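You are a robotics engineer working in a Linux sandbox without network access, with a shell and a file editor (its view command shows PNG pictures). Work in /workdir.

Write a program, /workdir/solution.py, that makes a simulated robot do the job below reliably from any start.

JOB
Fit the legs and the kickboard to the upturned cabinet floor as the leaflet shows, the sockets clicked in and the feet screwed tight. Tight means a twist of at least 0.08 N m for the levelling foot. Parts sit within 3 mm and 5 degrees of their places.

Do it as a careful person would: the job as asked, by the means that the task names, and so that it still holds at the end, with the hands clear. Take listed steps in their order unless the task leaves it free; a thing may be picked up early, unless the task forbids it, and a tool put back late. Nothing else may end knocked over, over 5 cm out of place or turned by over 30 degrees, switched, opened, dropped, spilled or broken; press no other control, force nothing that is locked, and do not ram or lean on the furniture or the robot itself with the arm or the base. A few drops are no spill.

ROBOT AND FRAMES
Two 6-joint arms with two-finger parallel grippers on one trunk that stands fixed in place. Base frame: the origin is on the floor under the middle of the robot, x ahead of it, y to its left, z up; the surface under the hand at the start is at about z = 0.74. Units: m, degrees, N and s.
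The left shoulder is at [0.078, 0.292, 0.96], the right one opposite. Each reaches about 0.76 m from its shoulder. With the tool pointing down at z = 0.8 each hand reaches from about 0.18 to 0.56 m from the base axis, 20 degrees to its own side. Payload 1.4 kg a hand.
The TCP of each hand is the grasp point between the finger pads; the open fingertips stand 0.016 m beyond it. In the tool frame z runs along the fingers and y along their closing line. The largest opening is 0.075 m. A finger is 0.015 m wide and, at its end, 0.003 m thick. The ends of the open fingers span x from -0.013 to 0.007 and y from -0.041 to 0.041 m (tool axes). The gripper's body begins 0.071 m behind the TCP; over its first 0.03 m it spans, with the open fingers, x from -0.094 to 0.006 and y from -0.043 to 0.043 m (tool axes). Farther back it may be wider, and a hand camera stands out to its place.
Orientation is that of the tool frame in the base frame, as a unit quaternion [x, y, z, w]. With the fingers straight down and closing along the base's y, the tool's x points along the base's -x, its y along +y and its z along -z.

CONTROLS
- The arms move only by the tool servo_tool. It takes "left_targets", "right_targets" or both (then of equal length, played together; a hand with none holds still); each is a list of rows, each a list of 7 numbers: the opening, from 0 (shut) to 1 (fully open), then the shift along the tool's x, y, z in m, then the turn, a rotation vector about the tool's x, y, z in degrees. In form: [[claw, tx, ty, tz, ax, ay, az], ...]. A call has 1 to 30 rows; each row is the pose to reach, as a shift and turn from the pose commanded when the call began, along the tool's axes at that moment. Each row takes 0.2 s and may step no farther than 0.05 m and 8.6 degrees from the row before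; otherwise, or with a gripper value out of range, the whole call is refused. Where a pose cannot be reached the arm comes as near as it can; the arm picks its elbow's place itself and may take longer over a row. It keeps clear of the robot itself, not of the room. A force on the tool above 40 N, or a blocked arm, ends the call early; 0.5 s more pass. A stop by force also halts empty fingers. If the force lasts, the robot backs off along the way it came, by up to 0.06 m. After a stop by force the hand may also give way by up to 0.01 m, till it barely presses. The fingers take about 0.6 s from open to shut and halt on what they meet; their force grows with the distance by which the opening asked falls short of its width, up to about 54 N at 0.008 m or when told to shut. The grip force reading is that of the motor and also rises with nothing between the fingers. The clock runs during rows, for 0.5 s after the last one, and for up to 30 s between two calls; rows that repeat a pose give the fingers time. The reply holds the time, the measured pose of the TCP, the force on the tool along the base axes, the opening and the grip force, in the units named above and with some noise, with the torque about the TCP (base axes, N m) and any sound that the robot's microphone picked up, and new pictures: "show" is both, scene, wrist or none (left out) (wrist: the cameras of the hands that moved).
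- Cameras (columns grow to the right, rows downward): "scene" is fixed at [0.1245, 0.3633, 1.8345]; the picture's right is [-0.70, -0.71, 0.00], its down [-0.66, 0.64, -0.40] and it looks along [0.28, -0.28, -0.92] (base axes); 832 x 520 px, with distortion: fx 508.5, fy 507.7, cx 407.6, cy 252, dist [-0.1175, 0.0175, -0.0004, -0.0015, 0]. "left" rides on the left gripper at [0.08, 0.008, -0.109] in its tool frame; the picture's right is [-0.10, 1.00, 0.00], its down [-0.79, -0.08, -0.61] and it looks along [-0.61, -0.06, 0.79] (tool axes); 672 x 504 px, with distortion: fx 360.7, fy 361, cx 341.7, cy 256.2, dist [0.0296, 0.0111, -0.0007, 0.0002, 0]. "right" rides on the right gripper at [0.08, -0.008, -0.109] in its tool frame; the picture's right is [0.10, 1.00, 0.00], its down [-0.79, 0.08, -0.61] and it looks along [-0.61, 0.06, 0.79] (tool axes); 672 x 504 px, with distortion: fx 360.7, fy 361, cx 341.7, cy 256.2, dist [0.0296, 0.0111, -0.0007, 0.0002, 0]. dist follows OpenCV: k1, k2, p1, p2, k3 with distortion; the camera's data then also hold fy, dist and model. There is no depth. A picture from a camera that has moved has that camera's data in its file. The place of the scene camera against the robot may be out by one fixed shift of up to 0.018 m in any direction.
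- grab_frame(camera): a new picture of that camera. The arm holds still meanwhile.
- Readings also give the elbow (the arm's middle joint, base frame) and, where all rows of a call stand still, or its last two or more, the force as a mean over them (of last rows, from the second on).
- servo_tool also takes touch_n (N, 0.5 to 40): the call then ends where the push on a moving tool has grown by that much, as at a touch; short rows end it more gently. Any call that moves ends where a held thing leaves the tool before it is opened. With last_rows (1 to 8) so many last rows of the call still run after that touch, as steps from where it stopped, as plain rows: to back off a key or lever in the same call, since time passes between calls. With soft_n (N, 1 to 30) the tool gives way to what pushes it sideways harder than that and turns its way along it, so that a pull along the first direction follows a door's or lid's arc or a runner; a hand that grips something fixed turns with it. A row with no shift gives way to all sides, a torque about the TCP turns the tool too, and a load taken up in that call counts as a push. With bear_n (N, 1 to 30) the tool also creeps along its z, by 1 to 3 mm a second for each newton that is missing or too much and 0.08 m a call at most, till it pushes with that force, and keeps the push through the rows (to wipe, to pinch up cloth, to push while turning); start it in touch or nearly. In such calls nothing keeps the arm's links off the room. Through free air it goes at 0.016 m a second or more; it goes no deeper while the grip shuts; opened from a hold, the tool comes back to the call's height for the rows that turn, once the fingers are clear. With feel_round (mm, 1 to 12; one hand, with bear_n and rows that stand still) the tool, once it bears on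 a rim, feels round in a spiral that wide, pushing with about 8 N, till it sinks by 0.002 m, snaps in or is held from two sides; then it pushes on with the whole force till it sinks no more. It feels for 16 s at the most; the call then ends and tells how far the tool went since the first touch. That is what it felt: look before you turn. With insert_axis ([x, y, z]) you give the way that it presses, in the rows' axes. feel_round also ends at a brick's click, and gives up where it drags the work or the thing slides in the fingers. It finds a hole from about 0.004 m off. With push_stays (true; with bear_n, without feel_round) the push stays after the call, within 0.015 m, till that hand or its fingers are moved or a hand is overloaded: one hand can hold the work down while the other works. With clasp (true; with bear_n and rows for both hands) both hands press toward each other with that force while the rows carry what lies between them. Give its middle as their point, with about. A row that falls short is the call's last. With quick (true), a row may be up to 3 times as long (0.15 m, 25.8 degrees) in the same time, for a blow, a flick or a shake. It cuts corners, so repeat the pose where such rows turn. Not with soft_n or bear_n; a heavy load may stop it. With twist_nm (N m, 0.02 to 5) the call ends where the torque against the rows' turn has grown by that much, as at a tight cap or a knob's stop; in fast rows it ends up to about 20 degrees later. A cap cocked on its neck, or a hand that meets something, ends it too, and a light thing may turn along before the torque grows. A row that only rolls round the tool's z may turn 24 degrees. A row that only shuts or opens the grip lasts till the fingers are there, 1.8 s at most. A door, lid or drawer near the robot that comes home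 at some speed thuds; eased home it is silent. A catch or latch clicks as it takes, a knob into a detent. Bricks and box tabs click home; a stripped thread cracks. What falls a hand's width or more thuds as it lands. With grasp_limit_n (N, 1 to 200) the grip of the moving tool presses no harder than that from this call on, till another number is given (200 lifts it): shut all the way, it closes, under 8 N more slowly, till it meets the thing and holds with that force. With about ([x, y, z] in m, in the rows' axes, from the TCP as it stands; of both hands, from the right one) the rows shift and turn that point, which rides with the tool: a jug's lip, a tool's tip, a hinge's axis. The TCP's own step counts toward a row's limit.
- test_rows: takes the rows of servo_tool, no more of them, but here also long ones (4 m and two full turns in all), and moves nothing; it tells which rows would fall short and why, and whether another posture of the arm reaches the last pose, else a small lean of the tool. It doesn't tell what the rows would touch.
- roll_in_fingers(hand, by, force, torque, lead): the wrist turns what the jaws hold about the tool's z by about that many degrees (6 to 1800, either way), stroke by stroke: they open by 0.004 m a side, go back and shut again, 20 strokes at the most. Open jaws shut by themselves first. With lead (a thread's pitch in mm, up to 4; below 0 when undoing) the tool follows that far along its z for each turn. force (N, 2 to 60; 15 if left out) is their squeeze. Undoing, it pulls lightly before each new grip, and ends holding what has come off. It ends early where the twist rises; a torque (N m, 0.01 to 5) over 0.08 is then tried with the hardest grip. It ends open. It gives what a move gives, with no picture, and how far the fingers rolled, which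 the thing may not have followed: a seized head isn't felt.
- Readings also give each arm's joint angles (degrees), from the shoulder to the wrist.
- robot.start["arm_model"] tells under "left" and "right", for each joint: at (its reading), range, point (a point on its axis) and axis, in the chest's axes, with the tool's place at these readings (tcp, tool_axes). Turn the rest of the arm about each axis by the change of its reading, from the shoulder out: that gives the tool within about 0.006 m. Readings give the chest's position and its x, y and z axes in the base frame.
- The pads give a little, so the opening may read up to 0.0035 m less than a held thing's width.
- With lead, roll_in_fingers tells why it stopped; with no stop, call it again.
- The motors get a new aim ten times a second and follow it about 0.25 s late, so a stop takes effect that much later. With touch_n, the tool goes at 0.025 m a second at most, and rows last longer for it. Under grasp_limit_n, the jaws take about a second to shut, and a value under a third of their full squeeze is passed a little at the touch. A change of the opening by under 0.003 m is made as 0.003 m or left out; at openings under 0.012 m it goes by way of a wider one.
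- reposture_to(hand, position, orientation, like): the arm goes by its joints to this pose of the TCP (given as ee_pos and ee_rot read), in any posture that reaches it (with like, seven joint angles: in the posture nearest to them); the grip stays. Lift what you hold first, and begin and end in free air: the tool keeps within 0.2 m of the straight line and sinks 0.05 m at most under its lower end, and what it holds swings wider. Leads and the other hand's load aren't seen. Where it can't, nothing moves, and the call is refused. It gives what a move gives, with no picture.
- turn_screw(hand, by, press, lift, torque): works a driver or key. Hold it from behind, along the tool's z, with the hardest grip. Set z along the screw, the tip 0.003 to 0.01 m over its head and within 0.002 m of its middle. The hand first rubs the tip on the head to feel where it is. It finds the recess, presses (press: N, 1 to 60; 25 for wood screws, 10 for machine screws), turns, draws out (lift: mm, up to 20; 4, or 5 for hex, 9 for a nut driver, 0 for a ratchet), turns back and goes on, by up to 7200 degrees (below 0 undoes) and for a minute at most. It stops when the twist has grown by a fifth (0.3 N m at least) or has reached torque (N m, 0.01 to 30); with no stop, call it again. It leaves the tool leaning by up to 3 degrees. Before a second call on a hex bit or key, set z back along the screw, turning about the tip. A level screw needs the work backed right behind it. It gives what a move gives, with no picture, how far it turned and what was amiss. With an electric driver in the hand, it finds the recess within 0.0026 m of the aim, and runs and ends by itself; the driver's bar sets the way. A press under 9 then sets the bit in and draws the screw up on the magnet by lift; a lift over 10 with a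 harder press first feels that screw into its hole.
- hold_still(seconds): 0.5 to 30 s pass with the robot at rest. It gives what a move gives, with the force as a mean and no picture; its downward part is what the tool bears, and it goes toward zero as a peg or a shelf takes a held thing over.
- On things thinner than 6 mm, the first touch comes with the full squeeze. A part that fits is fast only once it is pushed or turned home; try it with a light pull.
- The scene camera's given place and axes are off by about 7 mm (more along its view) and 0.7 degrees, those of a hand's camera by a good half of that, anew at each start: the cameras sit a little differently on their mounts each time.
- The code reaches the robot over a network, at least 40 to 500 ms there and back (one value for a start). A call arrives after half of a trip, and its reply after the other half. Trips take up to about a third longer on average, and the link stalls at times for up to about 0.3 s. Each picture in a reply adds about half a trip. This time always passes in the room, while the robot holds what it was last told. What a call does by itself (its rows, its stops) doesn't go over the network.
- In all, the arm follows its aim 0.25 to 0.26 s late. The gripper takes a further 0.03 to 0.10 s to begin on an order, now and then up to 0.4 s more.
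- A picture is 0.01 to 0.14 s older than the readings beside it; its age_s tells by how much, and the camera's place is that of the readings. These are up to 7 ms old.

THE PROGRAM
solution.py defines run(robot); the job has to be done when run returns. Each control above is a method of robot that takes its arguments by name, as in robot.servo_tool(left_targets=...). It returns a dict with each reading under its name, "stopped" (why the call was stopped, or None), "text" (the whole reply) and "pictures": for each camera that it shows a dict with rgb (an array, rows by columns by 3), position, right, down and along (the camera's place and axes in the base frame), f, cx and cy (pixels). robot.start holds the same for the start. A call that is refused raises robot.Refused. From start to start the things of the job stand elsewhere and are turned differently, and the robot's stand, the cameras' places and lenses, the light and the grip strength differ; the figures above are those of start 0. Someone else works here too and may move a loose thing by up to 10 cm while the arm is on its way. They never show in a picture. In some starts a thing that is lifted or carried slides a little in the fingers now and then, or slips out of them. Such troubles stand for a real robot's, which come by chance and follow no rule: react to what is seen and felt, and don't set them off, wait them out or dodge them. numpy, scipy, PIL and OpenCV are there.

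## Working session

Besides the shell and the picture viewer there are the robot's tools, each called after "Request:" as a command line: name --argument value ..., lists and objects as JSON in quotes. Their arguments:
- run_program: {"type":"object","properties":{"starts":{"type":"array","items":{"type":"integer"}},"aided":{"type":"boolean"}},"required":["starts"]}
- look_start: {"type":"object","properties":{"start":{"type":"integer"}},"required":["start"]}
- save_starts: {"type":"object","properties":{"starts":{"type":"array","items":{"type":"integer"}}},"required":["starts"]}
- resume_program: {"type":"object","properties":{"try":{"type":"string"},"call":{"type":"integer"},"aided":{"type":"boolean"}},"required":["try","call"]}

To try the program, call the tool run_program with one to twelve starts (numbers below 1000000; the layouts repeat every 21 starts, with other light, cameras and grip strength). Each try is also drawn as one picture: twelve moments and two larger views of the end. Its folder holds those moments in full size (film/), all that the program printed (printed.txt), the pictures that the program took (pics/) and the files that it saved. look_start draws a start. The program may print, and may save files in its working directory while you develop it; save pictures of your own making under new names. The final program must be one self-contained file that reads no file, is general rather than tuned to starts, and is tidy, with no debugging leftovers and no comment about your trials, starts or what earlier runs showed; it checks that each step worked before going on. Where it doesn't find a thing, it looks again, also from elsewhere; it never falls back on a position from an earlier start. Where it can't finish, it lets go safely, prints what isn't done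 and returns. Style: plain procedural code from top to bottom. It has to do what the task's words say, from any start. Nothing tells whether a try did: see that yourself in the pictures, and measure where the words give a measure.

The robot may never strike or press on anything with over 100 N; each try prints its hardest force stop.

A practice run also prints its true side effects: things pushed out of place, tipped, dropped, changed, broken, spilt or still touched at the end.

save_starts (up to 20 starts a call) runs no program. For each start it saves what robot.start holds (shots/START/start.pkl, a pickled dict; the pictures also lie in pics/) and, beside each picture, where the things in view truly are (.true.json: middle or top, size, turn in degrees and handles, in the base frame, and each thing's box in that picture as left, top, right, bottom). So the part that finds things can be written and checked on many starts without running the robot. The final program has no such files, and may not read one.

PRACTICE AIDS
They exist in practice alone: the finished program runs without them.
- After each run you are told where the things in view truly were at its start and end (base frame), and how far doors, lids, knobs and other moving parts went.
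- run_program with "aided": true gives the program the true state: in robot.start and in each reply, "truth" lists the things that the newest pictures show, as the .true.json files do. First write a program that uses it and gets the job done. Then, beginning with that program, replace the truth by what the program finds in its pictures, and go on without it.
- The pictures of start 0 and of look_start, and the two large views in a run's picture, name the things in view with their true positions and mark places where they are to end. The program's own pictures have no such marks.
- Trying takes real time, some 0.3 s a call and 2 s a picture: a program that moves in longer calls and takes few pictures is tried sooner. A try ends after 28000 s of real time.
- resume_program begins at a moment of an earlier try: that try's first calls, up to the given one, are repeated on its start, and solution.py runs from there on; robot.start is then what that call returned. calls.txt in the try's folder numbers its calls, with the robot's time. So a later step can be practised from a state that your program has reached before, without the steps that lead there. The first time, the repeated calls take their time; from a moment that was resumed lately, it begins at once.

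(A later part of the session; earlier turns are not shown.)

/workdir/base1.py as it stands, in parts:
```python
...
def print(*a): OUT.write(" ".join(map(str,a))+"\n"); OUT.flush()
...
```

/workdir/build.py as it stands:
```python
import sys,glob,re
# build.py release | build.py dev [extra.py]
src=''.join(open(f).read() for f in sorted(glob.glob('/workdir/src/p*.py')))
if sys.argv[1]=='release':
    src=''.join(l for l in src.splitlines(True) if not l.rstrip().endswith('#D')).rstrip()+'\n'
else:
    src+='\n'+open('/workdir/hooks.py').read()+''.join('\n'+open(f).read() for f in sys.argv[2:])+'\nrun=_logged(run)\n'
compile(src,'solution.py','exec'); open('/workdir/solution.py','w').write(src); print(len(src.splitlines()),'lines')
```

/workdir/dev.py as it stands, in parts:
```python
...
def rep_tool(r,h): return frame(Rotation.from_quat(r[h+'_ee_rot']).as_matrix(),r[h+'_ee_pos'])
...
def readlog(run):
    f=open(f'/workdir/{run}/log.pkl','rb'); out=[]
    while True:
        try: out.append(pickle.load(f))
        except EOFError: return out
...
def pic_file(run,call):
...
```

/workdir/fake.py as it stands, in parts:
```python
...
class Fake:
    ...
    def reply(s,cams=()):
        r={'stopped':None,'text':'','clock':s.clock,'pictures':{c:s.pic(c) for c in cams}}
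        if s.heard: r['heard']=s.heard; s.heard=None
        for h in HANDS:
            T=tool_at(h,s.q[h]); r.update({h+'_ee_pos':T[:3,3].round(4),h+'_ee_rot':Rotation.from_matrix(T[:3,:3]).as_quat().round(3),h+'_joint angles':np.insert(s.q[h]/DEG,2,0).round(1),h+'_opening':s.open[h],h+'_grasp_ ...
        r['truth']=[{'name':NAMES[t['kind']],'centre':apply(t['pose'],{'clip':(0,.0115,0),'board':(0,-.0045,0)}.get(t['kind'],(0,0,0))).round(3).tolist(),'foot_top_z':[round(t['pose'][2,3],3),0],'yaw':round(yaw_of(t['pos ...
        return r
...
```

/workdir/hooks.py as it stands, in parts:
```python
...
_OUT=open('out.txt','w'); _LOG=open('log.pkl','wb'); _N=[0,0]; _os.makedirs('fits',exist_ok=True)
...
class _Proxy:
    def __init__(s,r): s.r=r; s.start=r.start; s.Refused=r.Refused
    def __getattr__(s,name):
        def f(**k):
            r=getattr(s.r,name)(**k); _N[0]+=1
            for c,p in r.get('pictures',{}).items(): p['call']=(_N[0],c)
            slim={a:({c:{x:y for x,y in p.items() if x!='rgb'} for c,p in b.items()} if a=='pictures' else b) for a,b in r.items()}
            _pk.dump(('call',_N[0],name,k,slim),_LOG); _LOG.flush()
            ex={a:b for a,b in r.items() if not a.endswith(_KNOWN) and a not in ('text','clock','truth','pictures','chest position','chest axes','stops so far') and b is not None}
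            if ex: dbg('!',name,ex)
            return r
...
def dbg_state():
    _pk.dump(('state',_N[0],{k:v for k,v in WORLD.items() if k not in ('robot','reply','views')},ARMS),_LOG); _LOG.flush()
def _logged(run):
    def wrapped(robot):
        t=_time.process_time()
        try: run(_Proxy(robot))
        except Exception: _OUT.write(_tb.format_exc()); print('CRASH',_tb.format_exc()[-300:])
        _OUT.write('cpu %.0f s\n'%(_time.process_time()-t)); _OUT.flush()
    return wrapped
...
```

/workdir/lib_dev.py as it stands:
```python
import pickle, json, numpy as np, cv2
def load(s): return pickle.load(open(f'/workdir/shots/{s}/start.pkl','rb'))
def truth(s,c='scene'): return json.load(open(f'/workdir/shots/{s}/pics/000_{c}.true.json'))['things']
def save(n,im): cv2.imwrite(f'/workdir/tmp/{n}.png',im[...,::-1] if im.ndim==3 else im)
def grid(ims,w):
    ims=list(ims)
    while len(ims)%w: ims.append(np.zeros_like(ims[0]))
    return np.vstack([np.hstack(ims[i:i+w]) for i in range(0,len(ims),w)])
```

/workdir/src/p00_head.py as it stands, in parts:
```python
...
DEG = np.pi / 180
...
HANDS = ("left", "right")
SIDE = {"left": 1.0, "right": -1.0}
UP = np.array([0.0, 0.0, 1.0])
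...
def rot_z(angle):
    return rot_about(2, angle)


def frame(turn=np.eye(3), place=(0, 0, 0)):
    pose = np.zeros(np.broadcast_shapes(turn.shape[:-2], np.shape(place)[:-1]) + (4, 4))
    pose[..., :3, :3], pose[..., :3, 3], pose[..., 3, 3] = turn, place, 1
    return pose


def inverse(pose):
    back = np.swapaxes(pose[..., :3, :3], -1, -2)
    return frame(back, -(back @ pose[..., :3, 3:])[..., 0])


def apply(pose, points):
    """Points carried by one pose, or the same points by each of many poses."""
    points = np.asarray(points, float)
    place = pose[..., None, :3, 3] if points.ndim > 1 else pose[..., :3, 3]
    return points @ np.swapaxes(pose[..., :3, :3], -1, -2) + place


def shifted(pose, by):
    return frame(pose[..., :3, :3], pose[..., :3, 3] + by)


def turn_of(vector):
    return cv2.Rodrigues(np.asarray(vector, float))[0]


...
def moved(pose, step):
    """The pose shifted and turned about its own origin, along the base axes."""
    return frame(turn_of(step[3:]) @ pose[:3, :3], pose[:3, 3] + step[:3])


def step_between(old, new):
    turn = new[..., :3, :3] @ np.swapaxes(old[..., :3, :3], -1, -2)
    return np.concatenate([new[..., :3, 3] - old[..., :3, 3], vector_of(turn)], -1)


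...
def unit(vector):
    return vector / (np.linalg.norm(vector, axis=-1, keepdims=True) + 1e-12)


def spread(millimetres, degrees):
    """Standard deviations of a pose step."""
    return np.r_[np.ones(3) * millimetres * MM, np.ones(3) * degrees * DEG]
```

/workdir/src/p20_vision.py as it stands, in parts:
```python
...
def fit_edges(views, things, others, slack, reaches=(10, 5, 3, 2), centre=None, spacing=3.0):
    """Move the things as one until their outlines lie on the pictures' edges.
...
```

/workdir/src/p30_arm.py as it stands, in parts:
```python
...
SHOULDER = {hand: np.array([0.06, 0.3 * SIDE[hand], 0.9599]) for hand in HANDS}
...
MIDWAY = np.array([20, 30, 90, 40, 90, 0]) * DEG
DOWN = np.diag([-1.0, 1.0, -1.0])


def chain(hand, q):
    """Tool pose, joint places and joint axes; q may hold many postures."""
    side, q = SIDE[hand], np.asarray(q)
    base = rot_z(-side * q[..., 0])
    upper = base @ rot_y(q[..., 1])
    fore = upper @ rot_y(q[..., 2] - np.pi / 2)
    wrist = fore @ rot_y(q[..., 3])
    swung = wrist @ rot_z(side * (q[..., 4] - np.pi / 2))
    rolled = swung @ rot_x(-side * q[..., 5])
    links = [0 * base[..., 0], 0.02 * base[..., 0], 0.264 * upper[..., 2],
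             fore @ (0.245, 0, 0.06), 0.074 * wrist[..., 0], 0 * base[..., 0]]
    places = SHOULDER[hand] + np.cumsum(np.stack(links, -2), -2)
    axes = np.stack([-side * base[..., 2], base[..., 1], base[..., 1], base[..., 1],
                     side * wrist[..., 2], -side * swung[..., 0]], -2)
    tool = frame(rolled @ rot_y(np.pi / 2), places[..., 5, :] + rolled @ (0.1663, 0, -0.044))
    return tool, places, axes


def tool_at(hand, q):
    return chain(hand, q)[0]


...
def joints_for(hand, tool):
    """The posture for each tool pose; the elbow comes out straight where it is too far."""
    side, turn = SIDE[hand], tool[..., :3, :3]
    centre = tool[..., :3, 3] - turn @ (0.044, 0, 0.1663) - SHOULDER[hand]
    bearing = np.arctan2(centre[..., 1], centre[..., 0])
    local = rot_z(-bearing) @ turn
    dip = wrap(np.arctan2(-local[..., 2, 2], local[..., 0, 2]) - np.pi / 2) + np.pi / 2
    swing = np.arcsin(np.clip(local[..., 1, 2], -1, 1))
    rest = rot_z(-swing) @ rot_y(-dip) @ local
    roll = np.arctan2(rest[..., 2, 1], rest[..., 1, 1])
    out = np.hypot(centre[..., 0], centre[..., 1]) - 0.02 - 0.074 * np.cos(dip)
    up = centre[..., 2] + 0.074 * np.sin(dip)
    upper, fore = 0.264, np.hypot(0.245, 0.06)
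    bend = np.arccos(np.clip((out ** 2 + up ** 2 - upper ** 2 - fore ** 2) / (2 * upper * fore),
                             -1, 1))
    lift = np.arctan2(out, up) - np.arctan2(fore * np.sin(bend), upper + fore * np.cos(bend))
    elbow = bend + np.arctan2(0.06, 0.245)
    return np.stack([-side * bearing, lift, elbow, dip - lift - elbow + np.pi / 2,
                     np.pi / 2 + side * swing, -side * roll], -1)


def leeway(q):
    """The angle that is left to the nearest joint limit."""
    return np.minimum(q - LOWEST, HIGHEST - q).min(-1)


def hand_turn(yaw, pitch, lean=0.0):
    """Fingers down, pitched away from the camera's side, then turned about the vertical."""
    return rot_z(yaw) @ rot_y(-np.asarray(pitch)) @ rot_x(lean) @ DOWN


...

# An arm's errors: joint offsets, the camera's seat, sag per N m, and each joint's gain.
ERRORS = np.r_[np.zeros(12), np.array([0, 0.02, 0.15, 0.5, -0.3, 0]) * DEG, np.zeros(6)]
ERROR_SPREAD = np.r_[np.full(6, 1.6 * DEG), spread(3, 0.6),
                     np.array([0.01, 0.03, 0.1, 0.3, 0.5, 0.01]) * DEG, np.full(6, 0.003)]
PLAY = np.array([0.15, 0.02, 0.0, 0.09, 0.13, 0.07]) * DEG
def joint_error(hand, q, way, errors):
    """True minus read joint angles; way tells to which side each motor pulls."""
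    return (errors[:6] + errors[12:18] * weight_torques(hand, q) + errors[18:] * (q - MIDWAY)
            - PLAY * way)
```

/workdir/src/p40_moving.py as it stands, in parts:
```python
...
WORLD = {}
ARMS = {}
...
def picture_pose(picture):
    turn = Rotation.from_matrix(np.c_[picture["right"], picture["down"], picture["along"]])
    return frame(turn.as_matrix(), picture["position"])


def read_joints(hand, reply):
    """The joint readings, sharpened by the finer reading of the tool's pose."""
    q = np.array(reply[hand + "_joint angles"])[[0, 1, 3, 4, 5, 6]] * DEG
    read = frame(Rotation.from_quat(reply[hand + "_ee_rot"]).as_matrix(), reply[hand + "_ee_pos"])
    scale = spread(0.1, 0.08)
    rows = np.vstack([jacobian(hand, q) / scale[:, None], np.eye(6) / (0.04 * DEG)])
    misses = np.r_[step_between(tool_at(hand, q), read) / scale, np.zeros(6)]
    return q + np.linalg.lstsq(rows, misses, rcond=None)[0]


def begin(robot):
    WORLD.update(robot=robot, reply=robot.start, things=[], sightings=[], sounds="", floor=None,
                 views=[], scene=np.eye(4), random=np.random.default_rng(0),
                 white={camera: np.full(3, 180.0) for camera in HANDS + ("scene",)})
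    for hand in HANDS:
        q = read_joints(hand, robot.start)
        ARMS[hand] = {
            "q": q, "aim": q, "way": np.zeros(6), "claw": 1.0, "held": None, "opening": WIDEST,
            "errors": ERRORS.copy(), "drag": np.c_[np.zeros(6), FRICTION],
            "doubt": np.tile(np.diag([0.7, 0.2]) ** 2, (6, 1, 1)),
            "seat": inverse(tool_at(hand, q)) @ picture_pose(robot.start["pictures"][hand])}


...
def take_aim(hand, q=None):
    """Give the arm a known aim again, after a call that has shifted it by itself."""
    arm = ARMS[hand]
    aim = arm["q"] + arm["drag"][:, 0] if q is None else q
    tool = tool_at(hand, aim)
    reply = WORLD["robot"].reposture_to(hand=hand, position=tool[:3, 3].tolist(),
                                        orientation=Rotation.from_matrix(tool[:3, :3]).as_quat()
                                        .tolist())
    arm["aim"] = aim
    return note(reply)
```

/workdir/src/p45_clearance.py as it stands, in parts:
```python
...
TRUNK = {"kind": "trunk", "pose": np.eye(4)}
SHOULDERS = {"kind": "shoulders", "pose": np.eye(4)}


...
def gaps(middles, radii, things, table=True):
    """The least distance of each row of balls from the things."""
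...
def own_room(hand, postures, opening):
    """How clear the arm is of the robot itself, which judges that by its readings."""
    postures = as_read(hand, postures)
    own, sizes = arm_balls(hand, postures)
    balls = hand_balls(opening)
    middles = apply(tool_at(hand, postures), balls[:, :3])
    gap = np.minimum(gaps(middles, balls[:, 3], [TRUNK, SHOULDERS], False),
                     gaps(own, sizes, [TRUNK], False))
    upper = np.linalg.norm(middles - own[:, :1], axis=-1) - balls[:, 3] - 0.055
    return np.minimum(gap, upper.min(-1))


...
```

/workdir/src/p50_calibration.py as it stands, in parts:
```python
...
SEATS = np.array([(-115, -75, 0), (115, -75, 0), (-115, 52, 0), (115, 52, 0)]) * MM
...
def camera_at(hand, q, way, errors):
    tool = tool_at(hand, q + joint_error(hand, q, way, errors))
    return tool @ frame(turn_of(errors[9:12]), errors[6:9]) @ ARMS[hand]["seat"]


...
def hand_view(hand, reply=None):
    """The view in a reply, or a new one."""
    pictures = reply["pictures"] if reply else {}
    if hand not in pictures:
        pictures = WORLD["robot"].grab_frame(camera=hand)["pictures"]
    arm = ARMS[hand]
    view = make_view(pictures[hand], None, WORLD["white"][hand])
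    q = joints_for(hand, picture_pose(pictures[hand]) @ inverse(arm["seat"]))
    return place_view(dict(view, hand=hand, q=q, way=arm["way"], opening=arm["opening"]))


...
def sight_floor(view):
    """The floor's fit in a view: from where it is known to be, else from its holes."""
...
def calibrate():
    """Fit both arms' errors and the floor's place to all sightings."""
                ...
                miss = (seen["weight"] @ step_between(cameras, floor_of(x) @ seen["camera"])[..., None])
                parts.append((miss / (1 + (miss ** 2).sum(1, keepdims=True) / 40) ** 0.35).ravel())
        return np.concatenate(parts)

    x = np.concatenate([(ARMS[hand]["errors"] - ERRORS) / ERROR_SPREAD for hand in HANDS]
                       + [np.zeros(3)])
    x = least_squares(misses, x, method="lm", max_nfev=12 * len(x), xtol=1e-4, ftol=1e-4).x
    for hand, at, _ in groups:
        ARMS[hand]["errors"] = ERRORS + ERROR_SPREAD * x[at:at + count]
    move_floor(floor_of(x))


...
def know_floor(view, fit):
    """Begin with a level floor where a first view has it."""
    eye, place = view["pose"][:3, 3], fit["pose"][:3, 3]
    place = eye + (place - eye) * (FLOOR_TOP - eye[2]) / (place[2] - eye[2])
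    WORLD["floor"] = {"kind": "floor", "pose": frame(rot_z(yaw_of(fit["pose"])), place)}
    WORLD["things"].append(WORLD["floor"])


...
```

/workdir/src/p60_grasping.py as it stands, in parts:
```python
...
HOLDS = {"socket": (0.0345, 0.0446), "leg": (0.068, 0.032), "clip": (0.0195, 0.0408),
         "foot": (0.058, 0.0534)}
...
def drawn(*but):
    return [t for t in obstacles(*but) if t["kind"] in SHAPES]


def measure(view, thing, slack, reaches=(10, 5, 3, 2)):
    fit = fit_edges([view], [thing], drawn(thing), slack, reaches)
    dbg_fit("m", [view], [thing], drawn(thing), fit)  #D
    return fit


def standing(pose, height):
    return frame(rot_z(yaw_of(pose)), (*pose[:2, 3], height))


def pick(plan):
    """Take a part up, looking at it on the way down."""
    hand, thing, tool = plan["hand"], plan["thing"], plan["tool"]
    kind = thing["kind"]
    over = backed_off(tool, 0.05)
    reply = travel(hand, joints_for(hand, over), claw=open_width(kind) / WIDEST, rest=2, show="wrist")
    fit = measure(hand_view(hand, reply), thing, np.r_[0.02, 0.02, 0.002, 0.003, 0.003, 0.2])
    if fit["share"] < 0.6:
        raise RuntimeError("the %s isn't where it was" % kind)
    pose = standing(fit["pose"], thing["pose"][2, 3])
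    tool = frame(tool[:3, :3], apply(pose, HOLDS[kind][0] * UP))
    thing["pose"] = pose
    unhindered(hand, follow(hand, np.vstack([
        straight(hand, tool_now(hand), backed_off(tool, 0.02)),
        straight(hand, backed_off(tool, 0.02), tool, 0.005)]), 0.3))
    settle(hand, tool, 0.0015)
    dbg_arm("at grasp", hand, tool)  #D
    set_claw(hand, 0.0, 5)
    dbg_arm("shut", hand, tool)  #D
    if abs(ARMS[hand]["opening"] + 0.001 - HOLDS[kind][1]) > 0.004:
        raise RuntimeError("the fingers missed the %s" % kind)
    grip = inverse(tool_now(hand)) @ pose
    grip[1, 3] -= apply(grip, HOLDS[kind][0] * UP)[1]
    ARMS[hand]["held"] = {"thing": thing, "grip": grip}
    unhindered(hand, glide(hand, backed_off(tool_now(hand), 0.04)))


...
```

View /workdir/tmp/a.png

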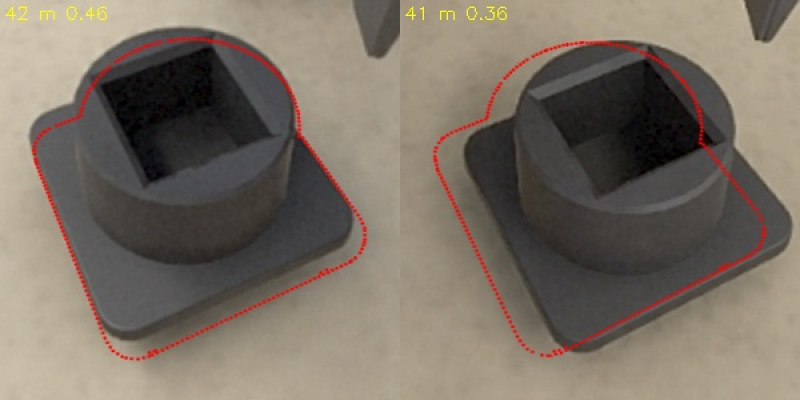

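```bash
cd /workdir; cat > an12.py <<'E'
from dev import *
import dev, sys
def replay(run,s):
    class R: start=load(s)
    begin(R); L=readlog(run); views=[]
    for h in HANDS:
        v=hand_view(h,R.start); fit=sight_floor(v)
        if fit and not WORLD['floor']: know_floor(v,fit)
    return L
for s in (0,12):
    r=load(s); print(r['chest position'],r['chest axes'],r['arm_model']['left']['point'][:2],r['arm_model']['right']['point'][:2])
    for h in HANDS: print(step_between(tool_at(h,np.array(r[h+'_joint angles'])[[0,1,3,4,5,6]]*DEG),rep_tool(r,h))*1000)
E
python3 an12.py; python3 - <<'E'
from lib_dev import *
for s in range(0,40,3): r=load(s); print(s,r['chest position'],r['arm_model']['left']['point'][0],end='; ')
E
```

```text
[0.0, 0.0, 0.9599] [[1.0, -0.0004, 0.0], [0.0004, 1.0, 0.0], [0.0, 0.0, 1.0]] [[0.06, 0.3, -0.0409], [0.0782, 0.2918, 0.0]] [[0.06, -0.3, -0.0409], [0.0767, -0.289, 0.0]]
[-0.12 -0.36  0.    0.91  0.07 -0.66]
[-0.06 -0.13 -0.09 -1.66 -0.58  0.27]
[0.0, -0.0, 0.96] [[1.0, -0.0004, 0.0], [0.0004, 1.0, 0.0], [0.0, 0.0, 1.0]] [[0.06, 0.3, -0.0409], [0.0781, 0.3086, 0.0]] [[0.06, -0.3, -0.0409], [0.0794, -0.2951, 0.0]]
[ 0.4  -0.31  0.12  1.   -1.82 -2.01]
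[-0.5  -0.17  0.21  0.03  0.99 -1.1 ]
0 [0.0, 0.0, 0.9599] [0.06, 0.3, -0.0409]; 3 [-0.0, 0.0002, 0.9601] [0.06, 0.3, -0.0409]; 6 [0.0001, -0.0001, 0.9601] [0.06, 0.3, -0.0409]; 9 [-0.0001, 0.0, 0.9599] [0.06, 0.3, -0.0409]; 12 [0.0, -0.0, 0.96] [0.06, 0.3, -0.0409]; 15 [0.0002, 0.0, 0.96] [0.06, 0.3, -0.0409]; 18 [-0.0001, 0.0001, 0.96] [0.06, 0.3, -0.0409]; 21 [-0.0, 0.0, 0.9599] [0.06, 0.3, -0.0409]; 24 [-0.0001, -0.0001, 0.9601] [0.06, 0.3, -0.0409]; 27 [-0.0002, 0.0, 0.9598] [0.06, 0.3, -0.0409]; 30 [-0.0, 0.0001, 0.96] [0.06, 0.3, -0.0409]; 33 [0.0, 0.0, 0.9599] [0.06, 0.3, -0.0409]; 36 [0.0002, -0.0001, 0.96] [0.06, 0.3, -0.0409]; 39 [-0.0, -0.0001, 0.96] [0.06, 0.3, -0.0409]; 
```

```bash
cd /workdir; cat > replay.py <<'E'
"""Replay robot: hands back the logged replies of a run, in order."""
from dev import *
import re
class Done(BaseException): pass
class Replay:
    class Refused(Exception): pass
    def __init__(s,run,upto=10**9):
        L=readlog(run); s.run=run; s.calls=[l for l in L if l[0]=='call' and l[1]<=upto]; s.i=0
        st=[l for l in L if l[0]=='start']
        s.start=s.full(0,st[0][1]) if st else load(int(re.search(r'start(\d+)',run).group(1)))
    def full(s,n,r):
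        r=dict(r); r['pictures']={c:dict(p,call=(n,c),rgb=cv2.imread(pic_file(s.run,(n,c)))[...,::-1]) for c,p in r.get('pictures',{}).items()}; return r
    def __getattr__(s,name):
        def f(**k):
            if s.i>=len(s.calls): raise Done()
            _,n,nm,kk,r=s.calls[s.i]; s.i+=1
            if nm!=name or set(kk)!=set(k): print('DIVERGED at',n,nm,name,set(kk)^set(k)); raise Done()
            return s.full(n,r)
        return f
E
python3 - <<'E'
s=open('/workdir/hooks.py').read()
s=s.replace("def __init__(s,r): s.r=r; s.start=r.start; s.Refused=r.Refused","""def __init__(s,r):
        s.r=r; s.start=r.start; s.Refused=r.Refused
        _pk.dump(('start',{a:({c:{x:y for x,y in p.items() if x!='rgb'} for c,p in b.items()} if a=='pictures' else b) for a,b in r.start.items()}),_LOG)""")
s=s.replace("        _OUT.write('cpu","        dbg_state(); _OUT.write('cpu")
open('/workdir/hooks.py','w').write(s)
E
cat > an12.py <<'E'
import dev,sys
from replay import *
g=dev.__dict__; import os; os.makedirs('tmp/rp',exist_ok=True); os.chdir('tmp/rp')
exec(open('/workdir/hooks.py').read(),g); exec(open('/workdir/exp3.py').read(),g)
out={}
for run in ('runs/013_start0','runs/013_start12'):
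    try: g['setup'](Replay(run),HANDS)
    except Done: pass
    out[run]=({k:dict(v) for k,v in ARMS.items()},list(WORLD['sightings']),WORLD['floor']['pose'],[t for t in Replay(run).start.get('truth',[])])
    print(WORLD['floor']['pose'][:3,3]*1000,len(WORLD['sightings']))
    for h in HANDS:
        e=ARMS[h]['errors']; print(h,((e-ERRORS)/ERROR_SPREAD).round(1))
        R=np.array([step_between(camera_at(h,s['q'],s['way'],e),WORLD['floor']['pose']@s['camera']) for s in WORLD['sightings'] if s['hand']==h]); print('  rms',np.sqrt((R**2).mean(0))/spread(1,1))
pickle.dump(out,open('/workdir/tmp/cal.pkl','wb'))
E
python3 an12.py
```

```text
Traceback (most recent call last):
  File "/workdir/an12.py", line 7, in <module>
    try: g['setup'](Replay(run),HANDS)
         ~~~~~~~~~~^^^^^^^^^^^^^^^^^^^
  File "<string>", line 7, in setup
  File "<string>", line 58, in truth_things
KeyError: 'truth'
```

```bash
cd /workdir; sed -i "s/^out={}/out={}; _l=load\nimport replay; replay.load=lambda s:dict(_l(s),truth=truth(s))/" an12.py; python3 an12.py
```

```text
[321.28  49.29 756.  ] 24
left [-0.2  0.2 -0.9 -0.1 -0.1 -1.4 -0.7  0.5  0.6 -0.7  0.4  0.4  0.  -0.1  0.4 -0.4 -0.1  0.  -0.1 -0.2 -0.9  0.2  0.2 -0.1]
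  rms [1.27 1.05 1.7  0.27 0.29 0.22]
right [-0.1  0.4 -1.  -0.1  0.4 -1.8 -1.4 -1.8  1.2 -0.  -0.3 -0.4  0.   0.   0.4 -0.1 -0.4 -0.  -0.5 -0.2 -0.1  0.8  0.3 -0.4]
  rms [1.15 1.09 1.43 0.26 0.29 0.22]
[365.89  31.81 756.  ] 24
left [ 0.2 -0.3  0.   1.3  0.7  0.7  1.7  1.5 -1.5 -0.3 -0.1 -0.5 -0.   0.1 -0.5 -0.5  0.8 -0.   0.2  0.3  0.   0.4 -0.4 -0.4]
  rms [0.53 0.8  0.75 0.16 0.09 0.15]
right [ 0.3 -0.1 -0.2  1.7  1.1 -0.4 -1.5 -0.1  1.   0.1 -1.1 -0.1  0.  -0.5 -0.1  0.2  0.7  0.  -0.5 -0.2 -0.8  1.3 -0.2 -0.2]
  rms [0.64 0.99 0.83 0.14 0.12 0.08]
```

```bash
cd /workdir; cat > an13.py <<'E'
from dev import *
out=pickle.load(open('tmp/cal.pkl','rb')); rng=np.random.default_rng(0)
for run,(A,S,F,_) in out.items():
    ARMS.update(A); WORLD.update(sightings=S,floor={'kind':'floor','pose':F},things=[],random=rng); n=24
    def J(S):
        rows=[]
        for s in S:
            k=HANDS.index(s['hand']); e=ARMS[s['hand']]['errors']; c0=camera_at(s['hand'],s['q'],s['way'],e); B=np.zeros((6,2*n+3))
            for i in range(n): d=np.zeros(n); d[i]=.01; B[:,k*n+i]=step_between(c0,camera_at(s['hand'],s['q'],s['way'],e+d*ERROR_SPREAD))/.01
            B[0,-3]=B[1,-2]=-.1; B[:,-1]=-.1*np.r_[np.cross(UP,c0[:3,3]-F[:3,3]),UP]
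            rows.append(s['weight']@B)
        R=np.vstack(rows); return np.linalg.inv(R.T@R+np.eye(2*n+3))
    def rate(C,tag):
        h='left'; res=[]
        for pts in ([apply(F,s) for s in SEATS if apply(F,s)[1]>F[1,3]],[(.3,.45,0),(.5,.45,0),(.5,.3,0)]):
            P=np.array([frame(hand_turn(np.arctan2(p[1]-.3,p[0]-.06)+y*DEG,12*DEG),(p[0],p[1],.79)) for p in pts for y in (-40,0,40)]); Q=joints_for(h,P); e=ARMS[h]['errors']; o=[]
            for q in Q[leeway(Q)>0]:
                f=lambda e:tool_at(h,q+joint_error(h,q,0,e)); B=np.zeros((6,2*n+3))
                for i in range(n): d=np.zeros(n); d[i]=.01; B[:,i]=step_between(f(e),f(e+d*ERROR_SPREAD))/.01
                B[0,-3]=B[1,-2]=-.1; o.append(np.sqrt(np.diag(B@C@B.T))/spread(1,1))
            res.append(np.mean(o,0).round(2))
        print(tag,'floor sd',(np.sqrt(np.diag(C))[-3:-1]*100).round(1),*res)
    rate(J(S),'now ')
    print('   chi',np.round([np.sum((s['weight']@step_between(camera_at(s['hand'],s['q'],s['way'],ARMS[s['hand']]['errors']),F@s['camera']))**2) for s in S],0))
E
python3 an13.py
```

```text
now  floor sd [0.5 0.7] [1.09 0.71 0.77 0.13 0.18 0.55] [1.07 1.   0.94 0.12 0.16 0.56]
   chi [57. 10.  4. 14. 14.  5.  5.  5. 26. 20. 12.  3.  2. 21.  7.  7. 10. 14. 27. 12.  6. 18. 34.  3.]
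now  floor sd [0.6 0.9] [0.9  0.63 0.71 0.11 0.15 0.56] [1.08 0.95 0.8  0.1  0.15 0.56]
   chi [26.  2.  0.  4.  2.  7. 17.  2.  2.  5.  4.  4.  4.  6.  3.  2.  5. 12.  3.  3.  1.  5.  4.  2.]
```

```bash
cd /workdir; cat > an13.py <<'E'
from dev import *
out=pickle.load(open('tmp/cal.pkl','rb')); n=24
for run,(A,S,F,tr) in out.items():
    ARMS.update(A); t=tr[0]; FT=frame(rot_z(t['yaw']*DEG),(*t['centre'][:2],.756))
    for h in HANDS:
        G={k:np.array([s[k] for s in S if s['hand']==h]) for k in ('q','way','camera','weight')}
        for name,sp in (('none',np.zeros(16)),('xyz',np.r_[[.02]*3,np.zeros(13)]),('xyz+tilt',np.r_[[.02]*3,.02,.02,np.zeros(11)]),('xy+links',np.r_[.02,.02,0,0,0,[.003]*4,np.zeros(7)]),('xy+f',np.r_[.02,.02,np.zeros(7),.01,np.zeros(6)]),('xy+play',np.r_[.02,.02,np.zeros(8),[.15*DEG]*6])):
            def m(x):
                e=ERRORS+ERROR_SPREAD*x[:n]; y=x[n:]*sp; C=camera_at(h,G['q'],G['way'],e); q=G['q']+joint_error(h,G['q'],G['way'],e)
                if y[10:].any(): C=tool_at(h,q-y[10:]*G['way'])@inverse(tool_at(h,q))@C
                pl=chain(h,q)[1]; C=shifted(C,sum(y[5+i]*unit(pl[:,i+1]-pl[:,i]) for i in range(4)))
                B=frame(turn_of([y[3],y[4],0]),SHOULDER[h]+y[:3])@frame(place=-SHOULDER[h]); W=FT@G['camera']
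                W=shifted(W,y[9]*(W[:,:3,3]-FT[:3,3]))
                return np.r_[x,(G['weight']@step_between(B@C,W)[...,None]).ravel()]
            r=least_squares(m,np.zeros(n+16)); y=r.x[n:]*sp
            print(run[-7:],h,name,'chi %.0f'%(2*r.cost),(y[sp>0]*1000).round(1))
E
python3 an13.py
```

```text
_start0 left none chi 247 []
_start0 left xyz chi 162 [-4.2 -3.8 -0.1]
_start0 left xyz+tilt chi 52 [ -1.7  -1.   -0.6   2.1 -22.6]
_start0 left xy+links chi 153 [-2.2 -5.5  0.8 -2.3 -4.4  0.9]
_start0 left xy+f chi 153 [-5.5 -2.4 12.2]
_start0 left xy+play chi 139 [-4.5 -3.3 -1.8  0.   0.2  0.2 -2.1  0. ]
_start0 right none chi 177 []
_start0 right xyz chi 160 [-2.6  1.3 -0.3]
_start0 right xyz+tilt chi 45 [  0.5   0.6  -2.   -6.4 -18.6]
_start0 right xy+links chi 159 [-2.2  1.8  0.8  0.2 -1.4  1.1]
_start0 right xy+f chi 160 [-2.8  1.1  1.3]
_start0 right xy+play chi 127 [-2.8  1.7 -1.6  1.   2.8 -1.3 -0.8  0.5]
start12 left none chi 242 []
start12 left xyz chi 82 [10.7 -2.6 -1.1]
start12 left xyz+tilt chi 66 [11.3 -1.8 -1.8 -1.  -9.4]
start12 left xy+links chi 80 [11.  -2.9 -1.5 -0.7  0.8 -0.9]
start12 left xy+f chi 82 [10.4 -2.4  1.3]
start12 left xy+play chi 61 [10.7 -2.2 -2.1  1.7  0.7  0.3 -0.7 -0.2]
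start12 right none chi 326 []
start12 right xyz chi 54 [13.3  1.1 -4.3]
start12 right xyz+tilt chi 48 [14.2  0.6 -4.9 -0.9 -4.8]
start12 right xy+links chi 54 [13.1  0.7 -0.9 -1.6  1.  -0.5]
start12 right xy+f chi 57 [12.5 -0.3  4.6]
start12 right xy+play chi 46 [12.7  0.1 -1.2  1.6  1.4 -1.   0.   0. ]
```

```bash
cd /workdir; python3 - <<'E'
s=open('src/p30_arm.py').read()
s=s.replace('''DOWN = np.diag([-1.0, 1.0, -1.0])
''','''DOWN = np.diag([-1.0, 1.0, -1.0])
# Carries poses as an arm reads them to where they are; the robot doesn't stand quite level.
STANCE = {hand: np.eye(4) for hand in HANDS}
''')
s=s.replace("base = rot_z(-side * q[..., 0])","base = STANCE[hand][:3, :3] @ rot_z(-side * q[..., 0])")
s=s.replace("places = SHOULDER[hand] + np.cumsum","places = apply(STANCE[hand], SHOULDER[hand]) + np.cumsum")
s=s.replace('''    side, turn = SIDE[hand], tool[..., :3, :3]
''','''    tool = inverse(STANCE[hand]) @ tool
    side, turn = SIDE[hand], tool[..., :3, :3]
''')
s=s.replace('''# An arm's errors: joint offsets, the camera's seat, sag per N m, and each joint's gain.
ERRORS = np.r_[np.zeros(12), np.array([0, 0.02, 0.15, 0.5, -0.3, 0]) * DEG, np.zeros(6)]
ERROR_SPREAD = np.r_[np.full(6, 1.6 * DEG), spread(3, 0.6),
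                     np.array([0.01, 0.03, 0.1, 0.3, 0.5, 0.01]) * DEG, np.full(6, 0.003)]''','''# An arm's errors: joint offsets, the camera's seat, sag per N m, joint gains, and its stance.
ERRORS = np.r_[np.zeros(12), np.array([0, 0.02, 0.15, 0.5, -0.3, 0]) * DEG, np.zeros(11)]
ERROR_SPREAD = np.r_[np.full(6, 1.6 * DEG), spread(3, 0.6),
                     np.array([0.01, 0.03, 0.1, 0.3, 0.5, 0.01]) * DEG, np.full(6, 0.003),
                     0.002, 0.002, 0.004, 0.6 * DEG, 0.9 * DEG]''')
s=s.replace("errors[18:] * (q - MIDWAY)\n            - PLAY * way)\n","""errors[18:24] * (q - MIDWAY)
            - PLAY * way)


def stance_of(hand, errors):
    return moved(frame(place=SHOULDER[hand]), np.r_[errors[24:], 0]) @ frame(place=-SHOULDER[hand])
""")
open('src/p30_arm.py','w').write(s)
s=open('src/p40_moving.py').read()
s=s.replace('''    read = frame(Rotation.from_quat(reply[hand + "_ee_rot"]).as_matrix(), reply[hand + "_ee_pos"])
''','''    read = STANCE[hand] @ frame(Rotation.from_quat(reply[hand + "_ee_rot"]).as_matrix(),
                                reply[hand + "_ee_pos"])
''')
s=s.replace('''    for hand in HANDS:
        q = read_joints(hand, robot.start)
''','''    for hand in HANDS:
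        STANCE[hand] = np.eye(4)
        q = read_joints(hand, robot.start)
''')
s=s.replace("    tool = tool_at(hand, aim)\n","    tool = inverse(STANCE[hand]) @ tool_at(hand, aim)\n")
open('src/p40_moving.py','w').write(s)
s=open('src/p45_clearance.py').read()
s=s.replace('''    gap = np.minimum(gaps(middles, balls[:, 3], [TRUNK, SHOULDERS], False),
                     gaps(own, sizes, [TRUNK], False))''','''    body = [{"kind": kind, "pose": STANCE[hand]} for kind in ("trunk", "shoulders")]
    gap = np.minimum(gaps(middles, balls[:, 3], body, False), gaps(own, sizes, body[:1], False))''')
s=s.replace('SHOULDERS = {"kind": "shoulders", "pose": np.eye(4)}\n','')
open('src/p45_clearance.py','w').write(s)
s=open('src/p50_calibration.py').read()
s=s.replace('''    tool = tool_at(hand, q + joint_error(hand, q, way, errors))
    return tool @''','''    tool = inverse(STANCE[hand]) @ tool_at(hand, q + joint_error(hand, q, way, errors))
    return stance_of(hand, errors) @ tool @''')
s=s.replace('q = joints_for(hand, picture_pose(pictures[hand]) @ inverse(arm["seat"]))','q = joints_for(hand, STANCE[hand] @ picture_pose(pictures[hand]) @ inverse(arm["seat"]))')
s=s.replace('''        ARMS[hand]["errors"] = ERRORS + ERROR_SPREAD * x[at:at + count]
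''','''        ARMS[hand]["errors"] = ERRORS + ERROR_SPREAD * x[at:at + count]
        STANCE[hand] = stance_of(hand, ARMS[hand]["errors"])
''')
open('src/p50_calibration.py','w').write(s)
E
cat > an13.py <<'E'
from dev import *
out=pickle.load(open('tmp/cal.pkl','rb')); rng=np.random.default_rng(0); n=29
for run,(A,S,F,_) in out.items():
    ARMS.update(A); WORLD.update(sightings=S,floor={'kind':'floor','pose':F},things=[],random=rng); WORLD['things']=[WORLD['floor']]
    for h in HANDS: ARMS[h]['errors']=ERRORS.copy()
    calibrate(); F=WORLD['floor']['pose']; print(F[:3,3]*1000)
    for h in HANDS: print(h,((ARMS[h]['errors']-ERRORS)/ERROR_SPREAD).round(1))
    def J(S):
        rows=[]
        for s in S:
            k=HANDS.index(s['hand']); e=ARMS[s['hand']]['errors']; c0=camera_at(s['hand'],s['q'],s['way'],e); B=np.zeros((6,2*n+3))
            for i in range(n): d=np.zeros(n); d[i]=.01; B[:,k*n+i]=step_between(c0,camera_at(s['hand'],s['q'],s['way'],e+d*ERROR_SPREAD))/.01
            B[0,-3]=B[1,-2]=-.1; B[:,-1]=-.1*np.r_[np.cross(UP,c0[:3,3]-F[:3,3]),UP]
            rows.append(s['weight']@B)
        R=np.vstack(rows); return np.linalg.inv(R.T@R+np.eye(2*n+3))
    def rate(C,tag):
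        h='left'; res=[]
        for pts in ([apply(F,s) for s in SEATS if apply(F,s)[1]>F[1,3]],[(.3,.45,0),(.5,.45,0),(.5,.3,0)]):
            P=np.array([frame(hand_turn(np.arctan2(p[1]-.3,p[0]-.06)+y*DEG,12*DEG),(p[0],p[1],.79)) for p in pts for y in (-40,0,40)]); Q=joints_for(h,P); e=ARMS[h]['errors']; o=[]
            for q in Q[leeway(Q)>0]:
                f=lambda e:stance_of(h,e)@inverse(STANCE[h])@tool_at(h,q+joint_error(h,q,0,e)); B=np.zeros((6,2*n+3))
                for i in range(n): d=np.zeros(n); d[i]=.01; B[:,i]=step_between(f(e),f(e+d*ERROR_SPREAD))/.01
                B[0,-3]=B[1,-2]=-.1; o.append(np.sqrt(np.diag(B@C@B.T))/spread(1,1))
            res.append(np.mean(o,0).round(2))
        print(tag,'floor sd',(np.sqrt(np.diag(C))[-3:-1]*100).round(1),*res)
    rate(J(S),'now ')
    print('   chi',np.round([np.sum((s['weight']@step_between(camera_at(s['hand'],s['q'],s['way'],ARMS[s['hand']]['errors']),F@s['camera']))**2) for s in S],0))
E
python3 an13.py
```

```text
[318.    48.11 756.  ]
left [ 0.   0.4 -0.2 -0.4 -0.4 -1.1 -0.6  0.7 -0.1 -0.4  0.4  0.3 -0.   0.5 -0.4 -0.2  0.9 -0.  -0.8  0.4 -0.9  0.2 -0.4 -0.2 -0.  -0.3 -0.2  0.3 -1.3]
right [-0.1  0.2 -0.1 -0.4 -0.  -1.6 -1.3 -1.8  0.3 -0.1 -0.1 -0.3 -0.   0.2 -0.4 -0.4  0.5  0.  -0.3  0.  -0.5  0.5 -0.2 -0.1  0.   0.3 -0.4 -0.6 -1.2]
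now  floor sd [1.5 2. ] [1.74 1.08 1.11 0.14 0.19 0.61] [2.25 1.45 1.22 0.23 0.19 0.62]
   chi [17.  7.  1.  2.  2.  3.  2.  2.  3.  2.  3.  1.  3.  1.  3.  6.  3.  1.  1.  2.  1.  2. 10.  2.]
[364.59  31.07 756.  ]
left [ 0.3 -0.1  0.2  1.4  0.6  0.8  1.7  1.5 -1.7 -0.3 -0.1 -0.5 -0.   0.2 -0.7 -0.3  1.4 -0.   0.1  0.4 -0.2  0.3 -0.8 -0.3  0.  -0.4 -0.3 -0.  -0.5]
right [ 0.3 -0.3 -0.1  2.   1.  -0.4 -1.5 -0.2  0.4  0.  -1.  -0.1  0.  -0.1 -0.4  0.   0.9 -0.  -0.4  0.1 -0.9  0.9 -0.3 -0.1 -0.   0.4 -1.  -0.1 -0.3]
now  floor sd [1.6 2.2] [1.4  0.88 1.03 0.13 0.16 0.62] [2.21 1.31 1.1  0.22 0.17 0.62]
   chi [19.  2.  2.  3.  2.  2. 13.  2.  1.  4.  2.  2.  3.  4.  1.  2.  8.  7.  2.  2.  1.  2.  4.  1.]
```

```bash
cd /workdir; sed -i 's/np.array(\[0, 0.02, 0.15, 0.5, -0.3, 0\])/np.array([0, 0.02, 0.12, 0.4, 0.15, 0])/' src/p30_arm.py; python3 - <<'E'
s=open('src/p60_grasping.py').read()
s=s.replace("reaches=(10, 5, 3, 2)):\n    fit = fit_edges([view], [thing], drawn(thing)","reaches=(22, 11, 5, 3, 2)):\n    fit = fit_edges([view], [thing], drawn(thing)")
s=s.replace('''    pose = standing(fit["pose"], thing["pose"][2, 3])
    tool = frame(tool[:3, :3], apply(pose, HOLDS[kind][0] * UP))
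    thing["pose"] = pose
''','''    pose = standing(fit["pose"], fit["pose"][2, 3])
    tool = frame(tool[:3, :3], apply(pose, HOLDS[kind][0] * UP))
    thing["pose"] = standing(pose, thing["pose"][2, 3])
''')
open('src/p60_grasping.py','w').write(s)
E
python3 build.py dev exp3.py; python3 fake.py 0 | tail -3;  tail -3 tmp/fake0/out.txt | cut -c1-200
```

```text
1518 lines
203 386s lower 8 0 err -0.5 -1 15.8 -0 0.1 0 lag 0.2 1.8 2.3 -2.9 0.4 0.4 F 0 0 0 T 0 0 0
203 386s    truth foot [0.363, -0.07, 0.845] [np.float64(0.845), 0] yaw 162 tilt 0
cpu 24 s
```

Request:
run_program --starts '[0,12]' --aided true

```text
start 0: the program ran to its end; ended at 203 s after 94 calls; force stops 0; side effects: lg leg0 is still touched; picture: runs/014_start0/film.png
truly, at the start (base frame, m): cabinet floor middle [0.317, 0.049, 0.748], turned -93.0 degrees; cabinet leg middle [0.508, 0.284, 0.787], turned 170.0 degrees; cabinet leg middle [0.565, 0.135, 0.787], turned 162.0 degrees; cabinet leg middle [0.429, 0.325, 0.787], turned -28.0 degrees; cabinet leg middle [0.339, 0.521, 0.787], turned -50.0 degrees; plinth clip middle [0.285, -0.186, 0.748], turned -20.0 degrees; plinth clip middle [0.561, -0.202, 0.748], turned -12.0 degrees; green kickboard middle [0.509, 0.03, 0.803], turned -90.0 degrees; leg socket middle [0.214, 0.35, 0.759], turned 32.0 degrees; levelling foot middle [0.574, -0.118, 0.772], turned 23.0 degrees; leg socket middle [0.28, 0.447, 0.759], turned 91.0 degrees; levelling foot middle [0.342, -0.32, 0.772], turned -163.0 degrees; leg socket middle [0.348, 0.312, 0.759], turned 150.0 degrees; levelling foot middle [0.206, -0.189, 0.772], turned 159.0 degrees; leg socket middle [0.45, 0.465, 0.759], turned 35.0 degrees; levelling foot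 middle [0.393, -0.145, 0.772], turned -37.0 degrees
truly, at the end (base frame, m): cabinet floor middle [0.317, 0.049, 0.748], turned -93.0 degrees; cabinet leg middle [0.37, 0.159, 0.842], turned 176.0 degrees; cabinet leg middle [0.565, 0.135, 0.787], turned 162.0 degrees; cabinet leg middle [0.429, 0.325, 0.787], turned -28.0 degrees; cabinet leg middle [0.339, 0.521, 0.787], turned -50.0 degrees; plinth clip middle [0.285, -0.186, 0.748], turned -20.0 degrees; plinth clip middle [0.561, -0.202, 0.748], turned -12.0 degrees; green kickboard middle [0.509, 0.03, 0.803], turned -90.0 degrees; leg socket middle [0.214, 0.35, 0.759], turned 32.0 degrees; levelling foot middle [0.574, -0.118, 0.772], turned 23.0 degrees; leg socket middle [0.376, 0.161, 0.765], turned -3.0 degrees; levelling foot middle [0.342, -0.32, 0.772], turned -163.0 degrees; leg socket middle [0.363, -0.069, 0.765], turned 177.0 degrees; levelling foot middle [0.206, -0.189, 0.772], turned 159.0 degrees; leg socket middle [0.45, 0.465, 0.759], turned 35.0 degrees; levelling foot middle [0.393, -0.145, 0.772], turned -37.0 degrees
CRASH  "solution.py", line 1374, in line_up
    home = sight_seat(hand, seat, turn, travel(hand, goal, rest=2, show="wrist"))
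  File "solution.py", line 1358, in sight_seat
    raise RuntimeError("the %s isn't in the fingers as it was" % thing["kind"])
RuntimeError: the leg isn't in the fingers as it was

start 12: the program ran to its end; ended at 184 s after 86 calls; force stops 0; side effects: none; picture: runs/014_start12/film.png
truly, at the start (base frame, m): cabinet floor middle [0.377, 0.032, 0.748], turned -91.0 degrees; cabinet leg middle [0.675, 0.424, 0.787], turned -146.0 degrees; cabinet leg middle [0.533, 0.434, 0.787], turned 42.0 degrees; cabinet leg middle [0.678, 0.089, 0.787], turned 88.0 degrees; cabinet leg middle [0.63, 0.321, 0.787], turned -114.0 degrees; plinth clip middle [0.342, -0.19, 0.748], turned -173.0 degrees; plinth clip middle [0.315, -0.308, 0.748], turned 65.0 degrees; green kickboard middle [0.559, 0.03, 0.803], turned -90.0 degrees; leg socket middle [0.355, 0.29, 0.759], turned 36.0 degrees; levelling foot middle [0.593, -0.263, 0.772], turned 76.0 degrees; leg socket middle [0.281, 0.501, 0.759], turned 40.0 degrees; levelling foot middle [0.25, -0.19, 0.772], turned 86.0 degrees; leg socket middle [0.478, 0.306, 0.759], turned -152.0 degrees; levelling foot middle [0.635, -0.124, 0.772], turned -67.0 degrees; leg socket middle [0.444, 0.471, 0.759], turned -134.0 degrees; levelling foot middle [0.411, -0.397, 0.772], turned -2.0 degrees
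truly, at the end (base frame, m): cabinet floor middle [0.378, 0.033, 0.748], turned -91.0 degrees; cabinet leg middle [0.675, 0.424, 0.787], turned -146.0 degrees; cabinet leg middle [0.533, 0.434, 0.787], turned 42.0 degrees; cabinet leg middle [0.678, 0.089, 0.787], turned 88.0 degrees; cabinet leg middle [0.63, 0.321, 0.787], turned -114.0 degrees; plinth clip middle [0.342, -0.19, 0.748], turned -173.0 degrees; plinth clip middle [0.315, -0.308, 0.748], turned 65.0 degrees; green kickboard middle [0.559, 0.03, 0.803], turned -90.0 degrees; leg socket middle [0.355, 0.29, 0.759], turned 36.0 degrees; levelling foot middle [0.593, -0.263, 0.772], turned 76.0 degrees; leg socket middle [0.281, 0.501, 0.759], turned 40.0 degrees; levelling foot middle [0.25, -0.19, 0.772], turned 86.0 degrees; leg socket middle [0.428, -0.083, 0.765], turned -91.0 degrees; levelling foot middle [0.635, -0.124, 0.772], turned -67.0 degrees; leg socket middle [0.434, 0.151, 0.775], turned 179.0 degrees; levelling foot middle [0.411, -0.397, 0.772], turned -2.0 degrees
CRASH ed=True,seat=seat); measure(v,t,spread(3,3))
                                                  ~~~~~~~~~^^^^^^^^^^^^^^^^^^^^^^
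  File "solution.py", line 1467, in dbg_truth
    c=[t for t in r['truth'] if _KINDS[t['name']]==kind]
                                ~~~~~~^^^^^^^^^^^
KeyError: 'leaflet'
```

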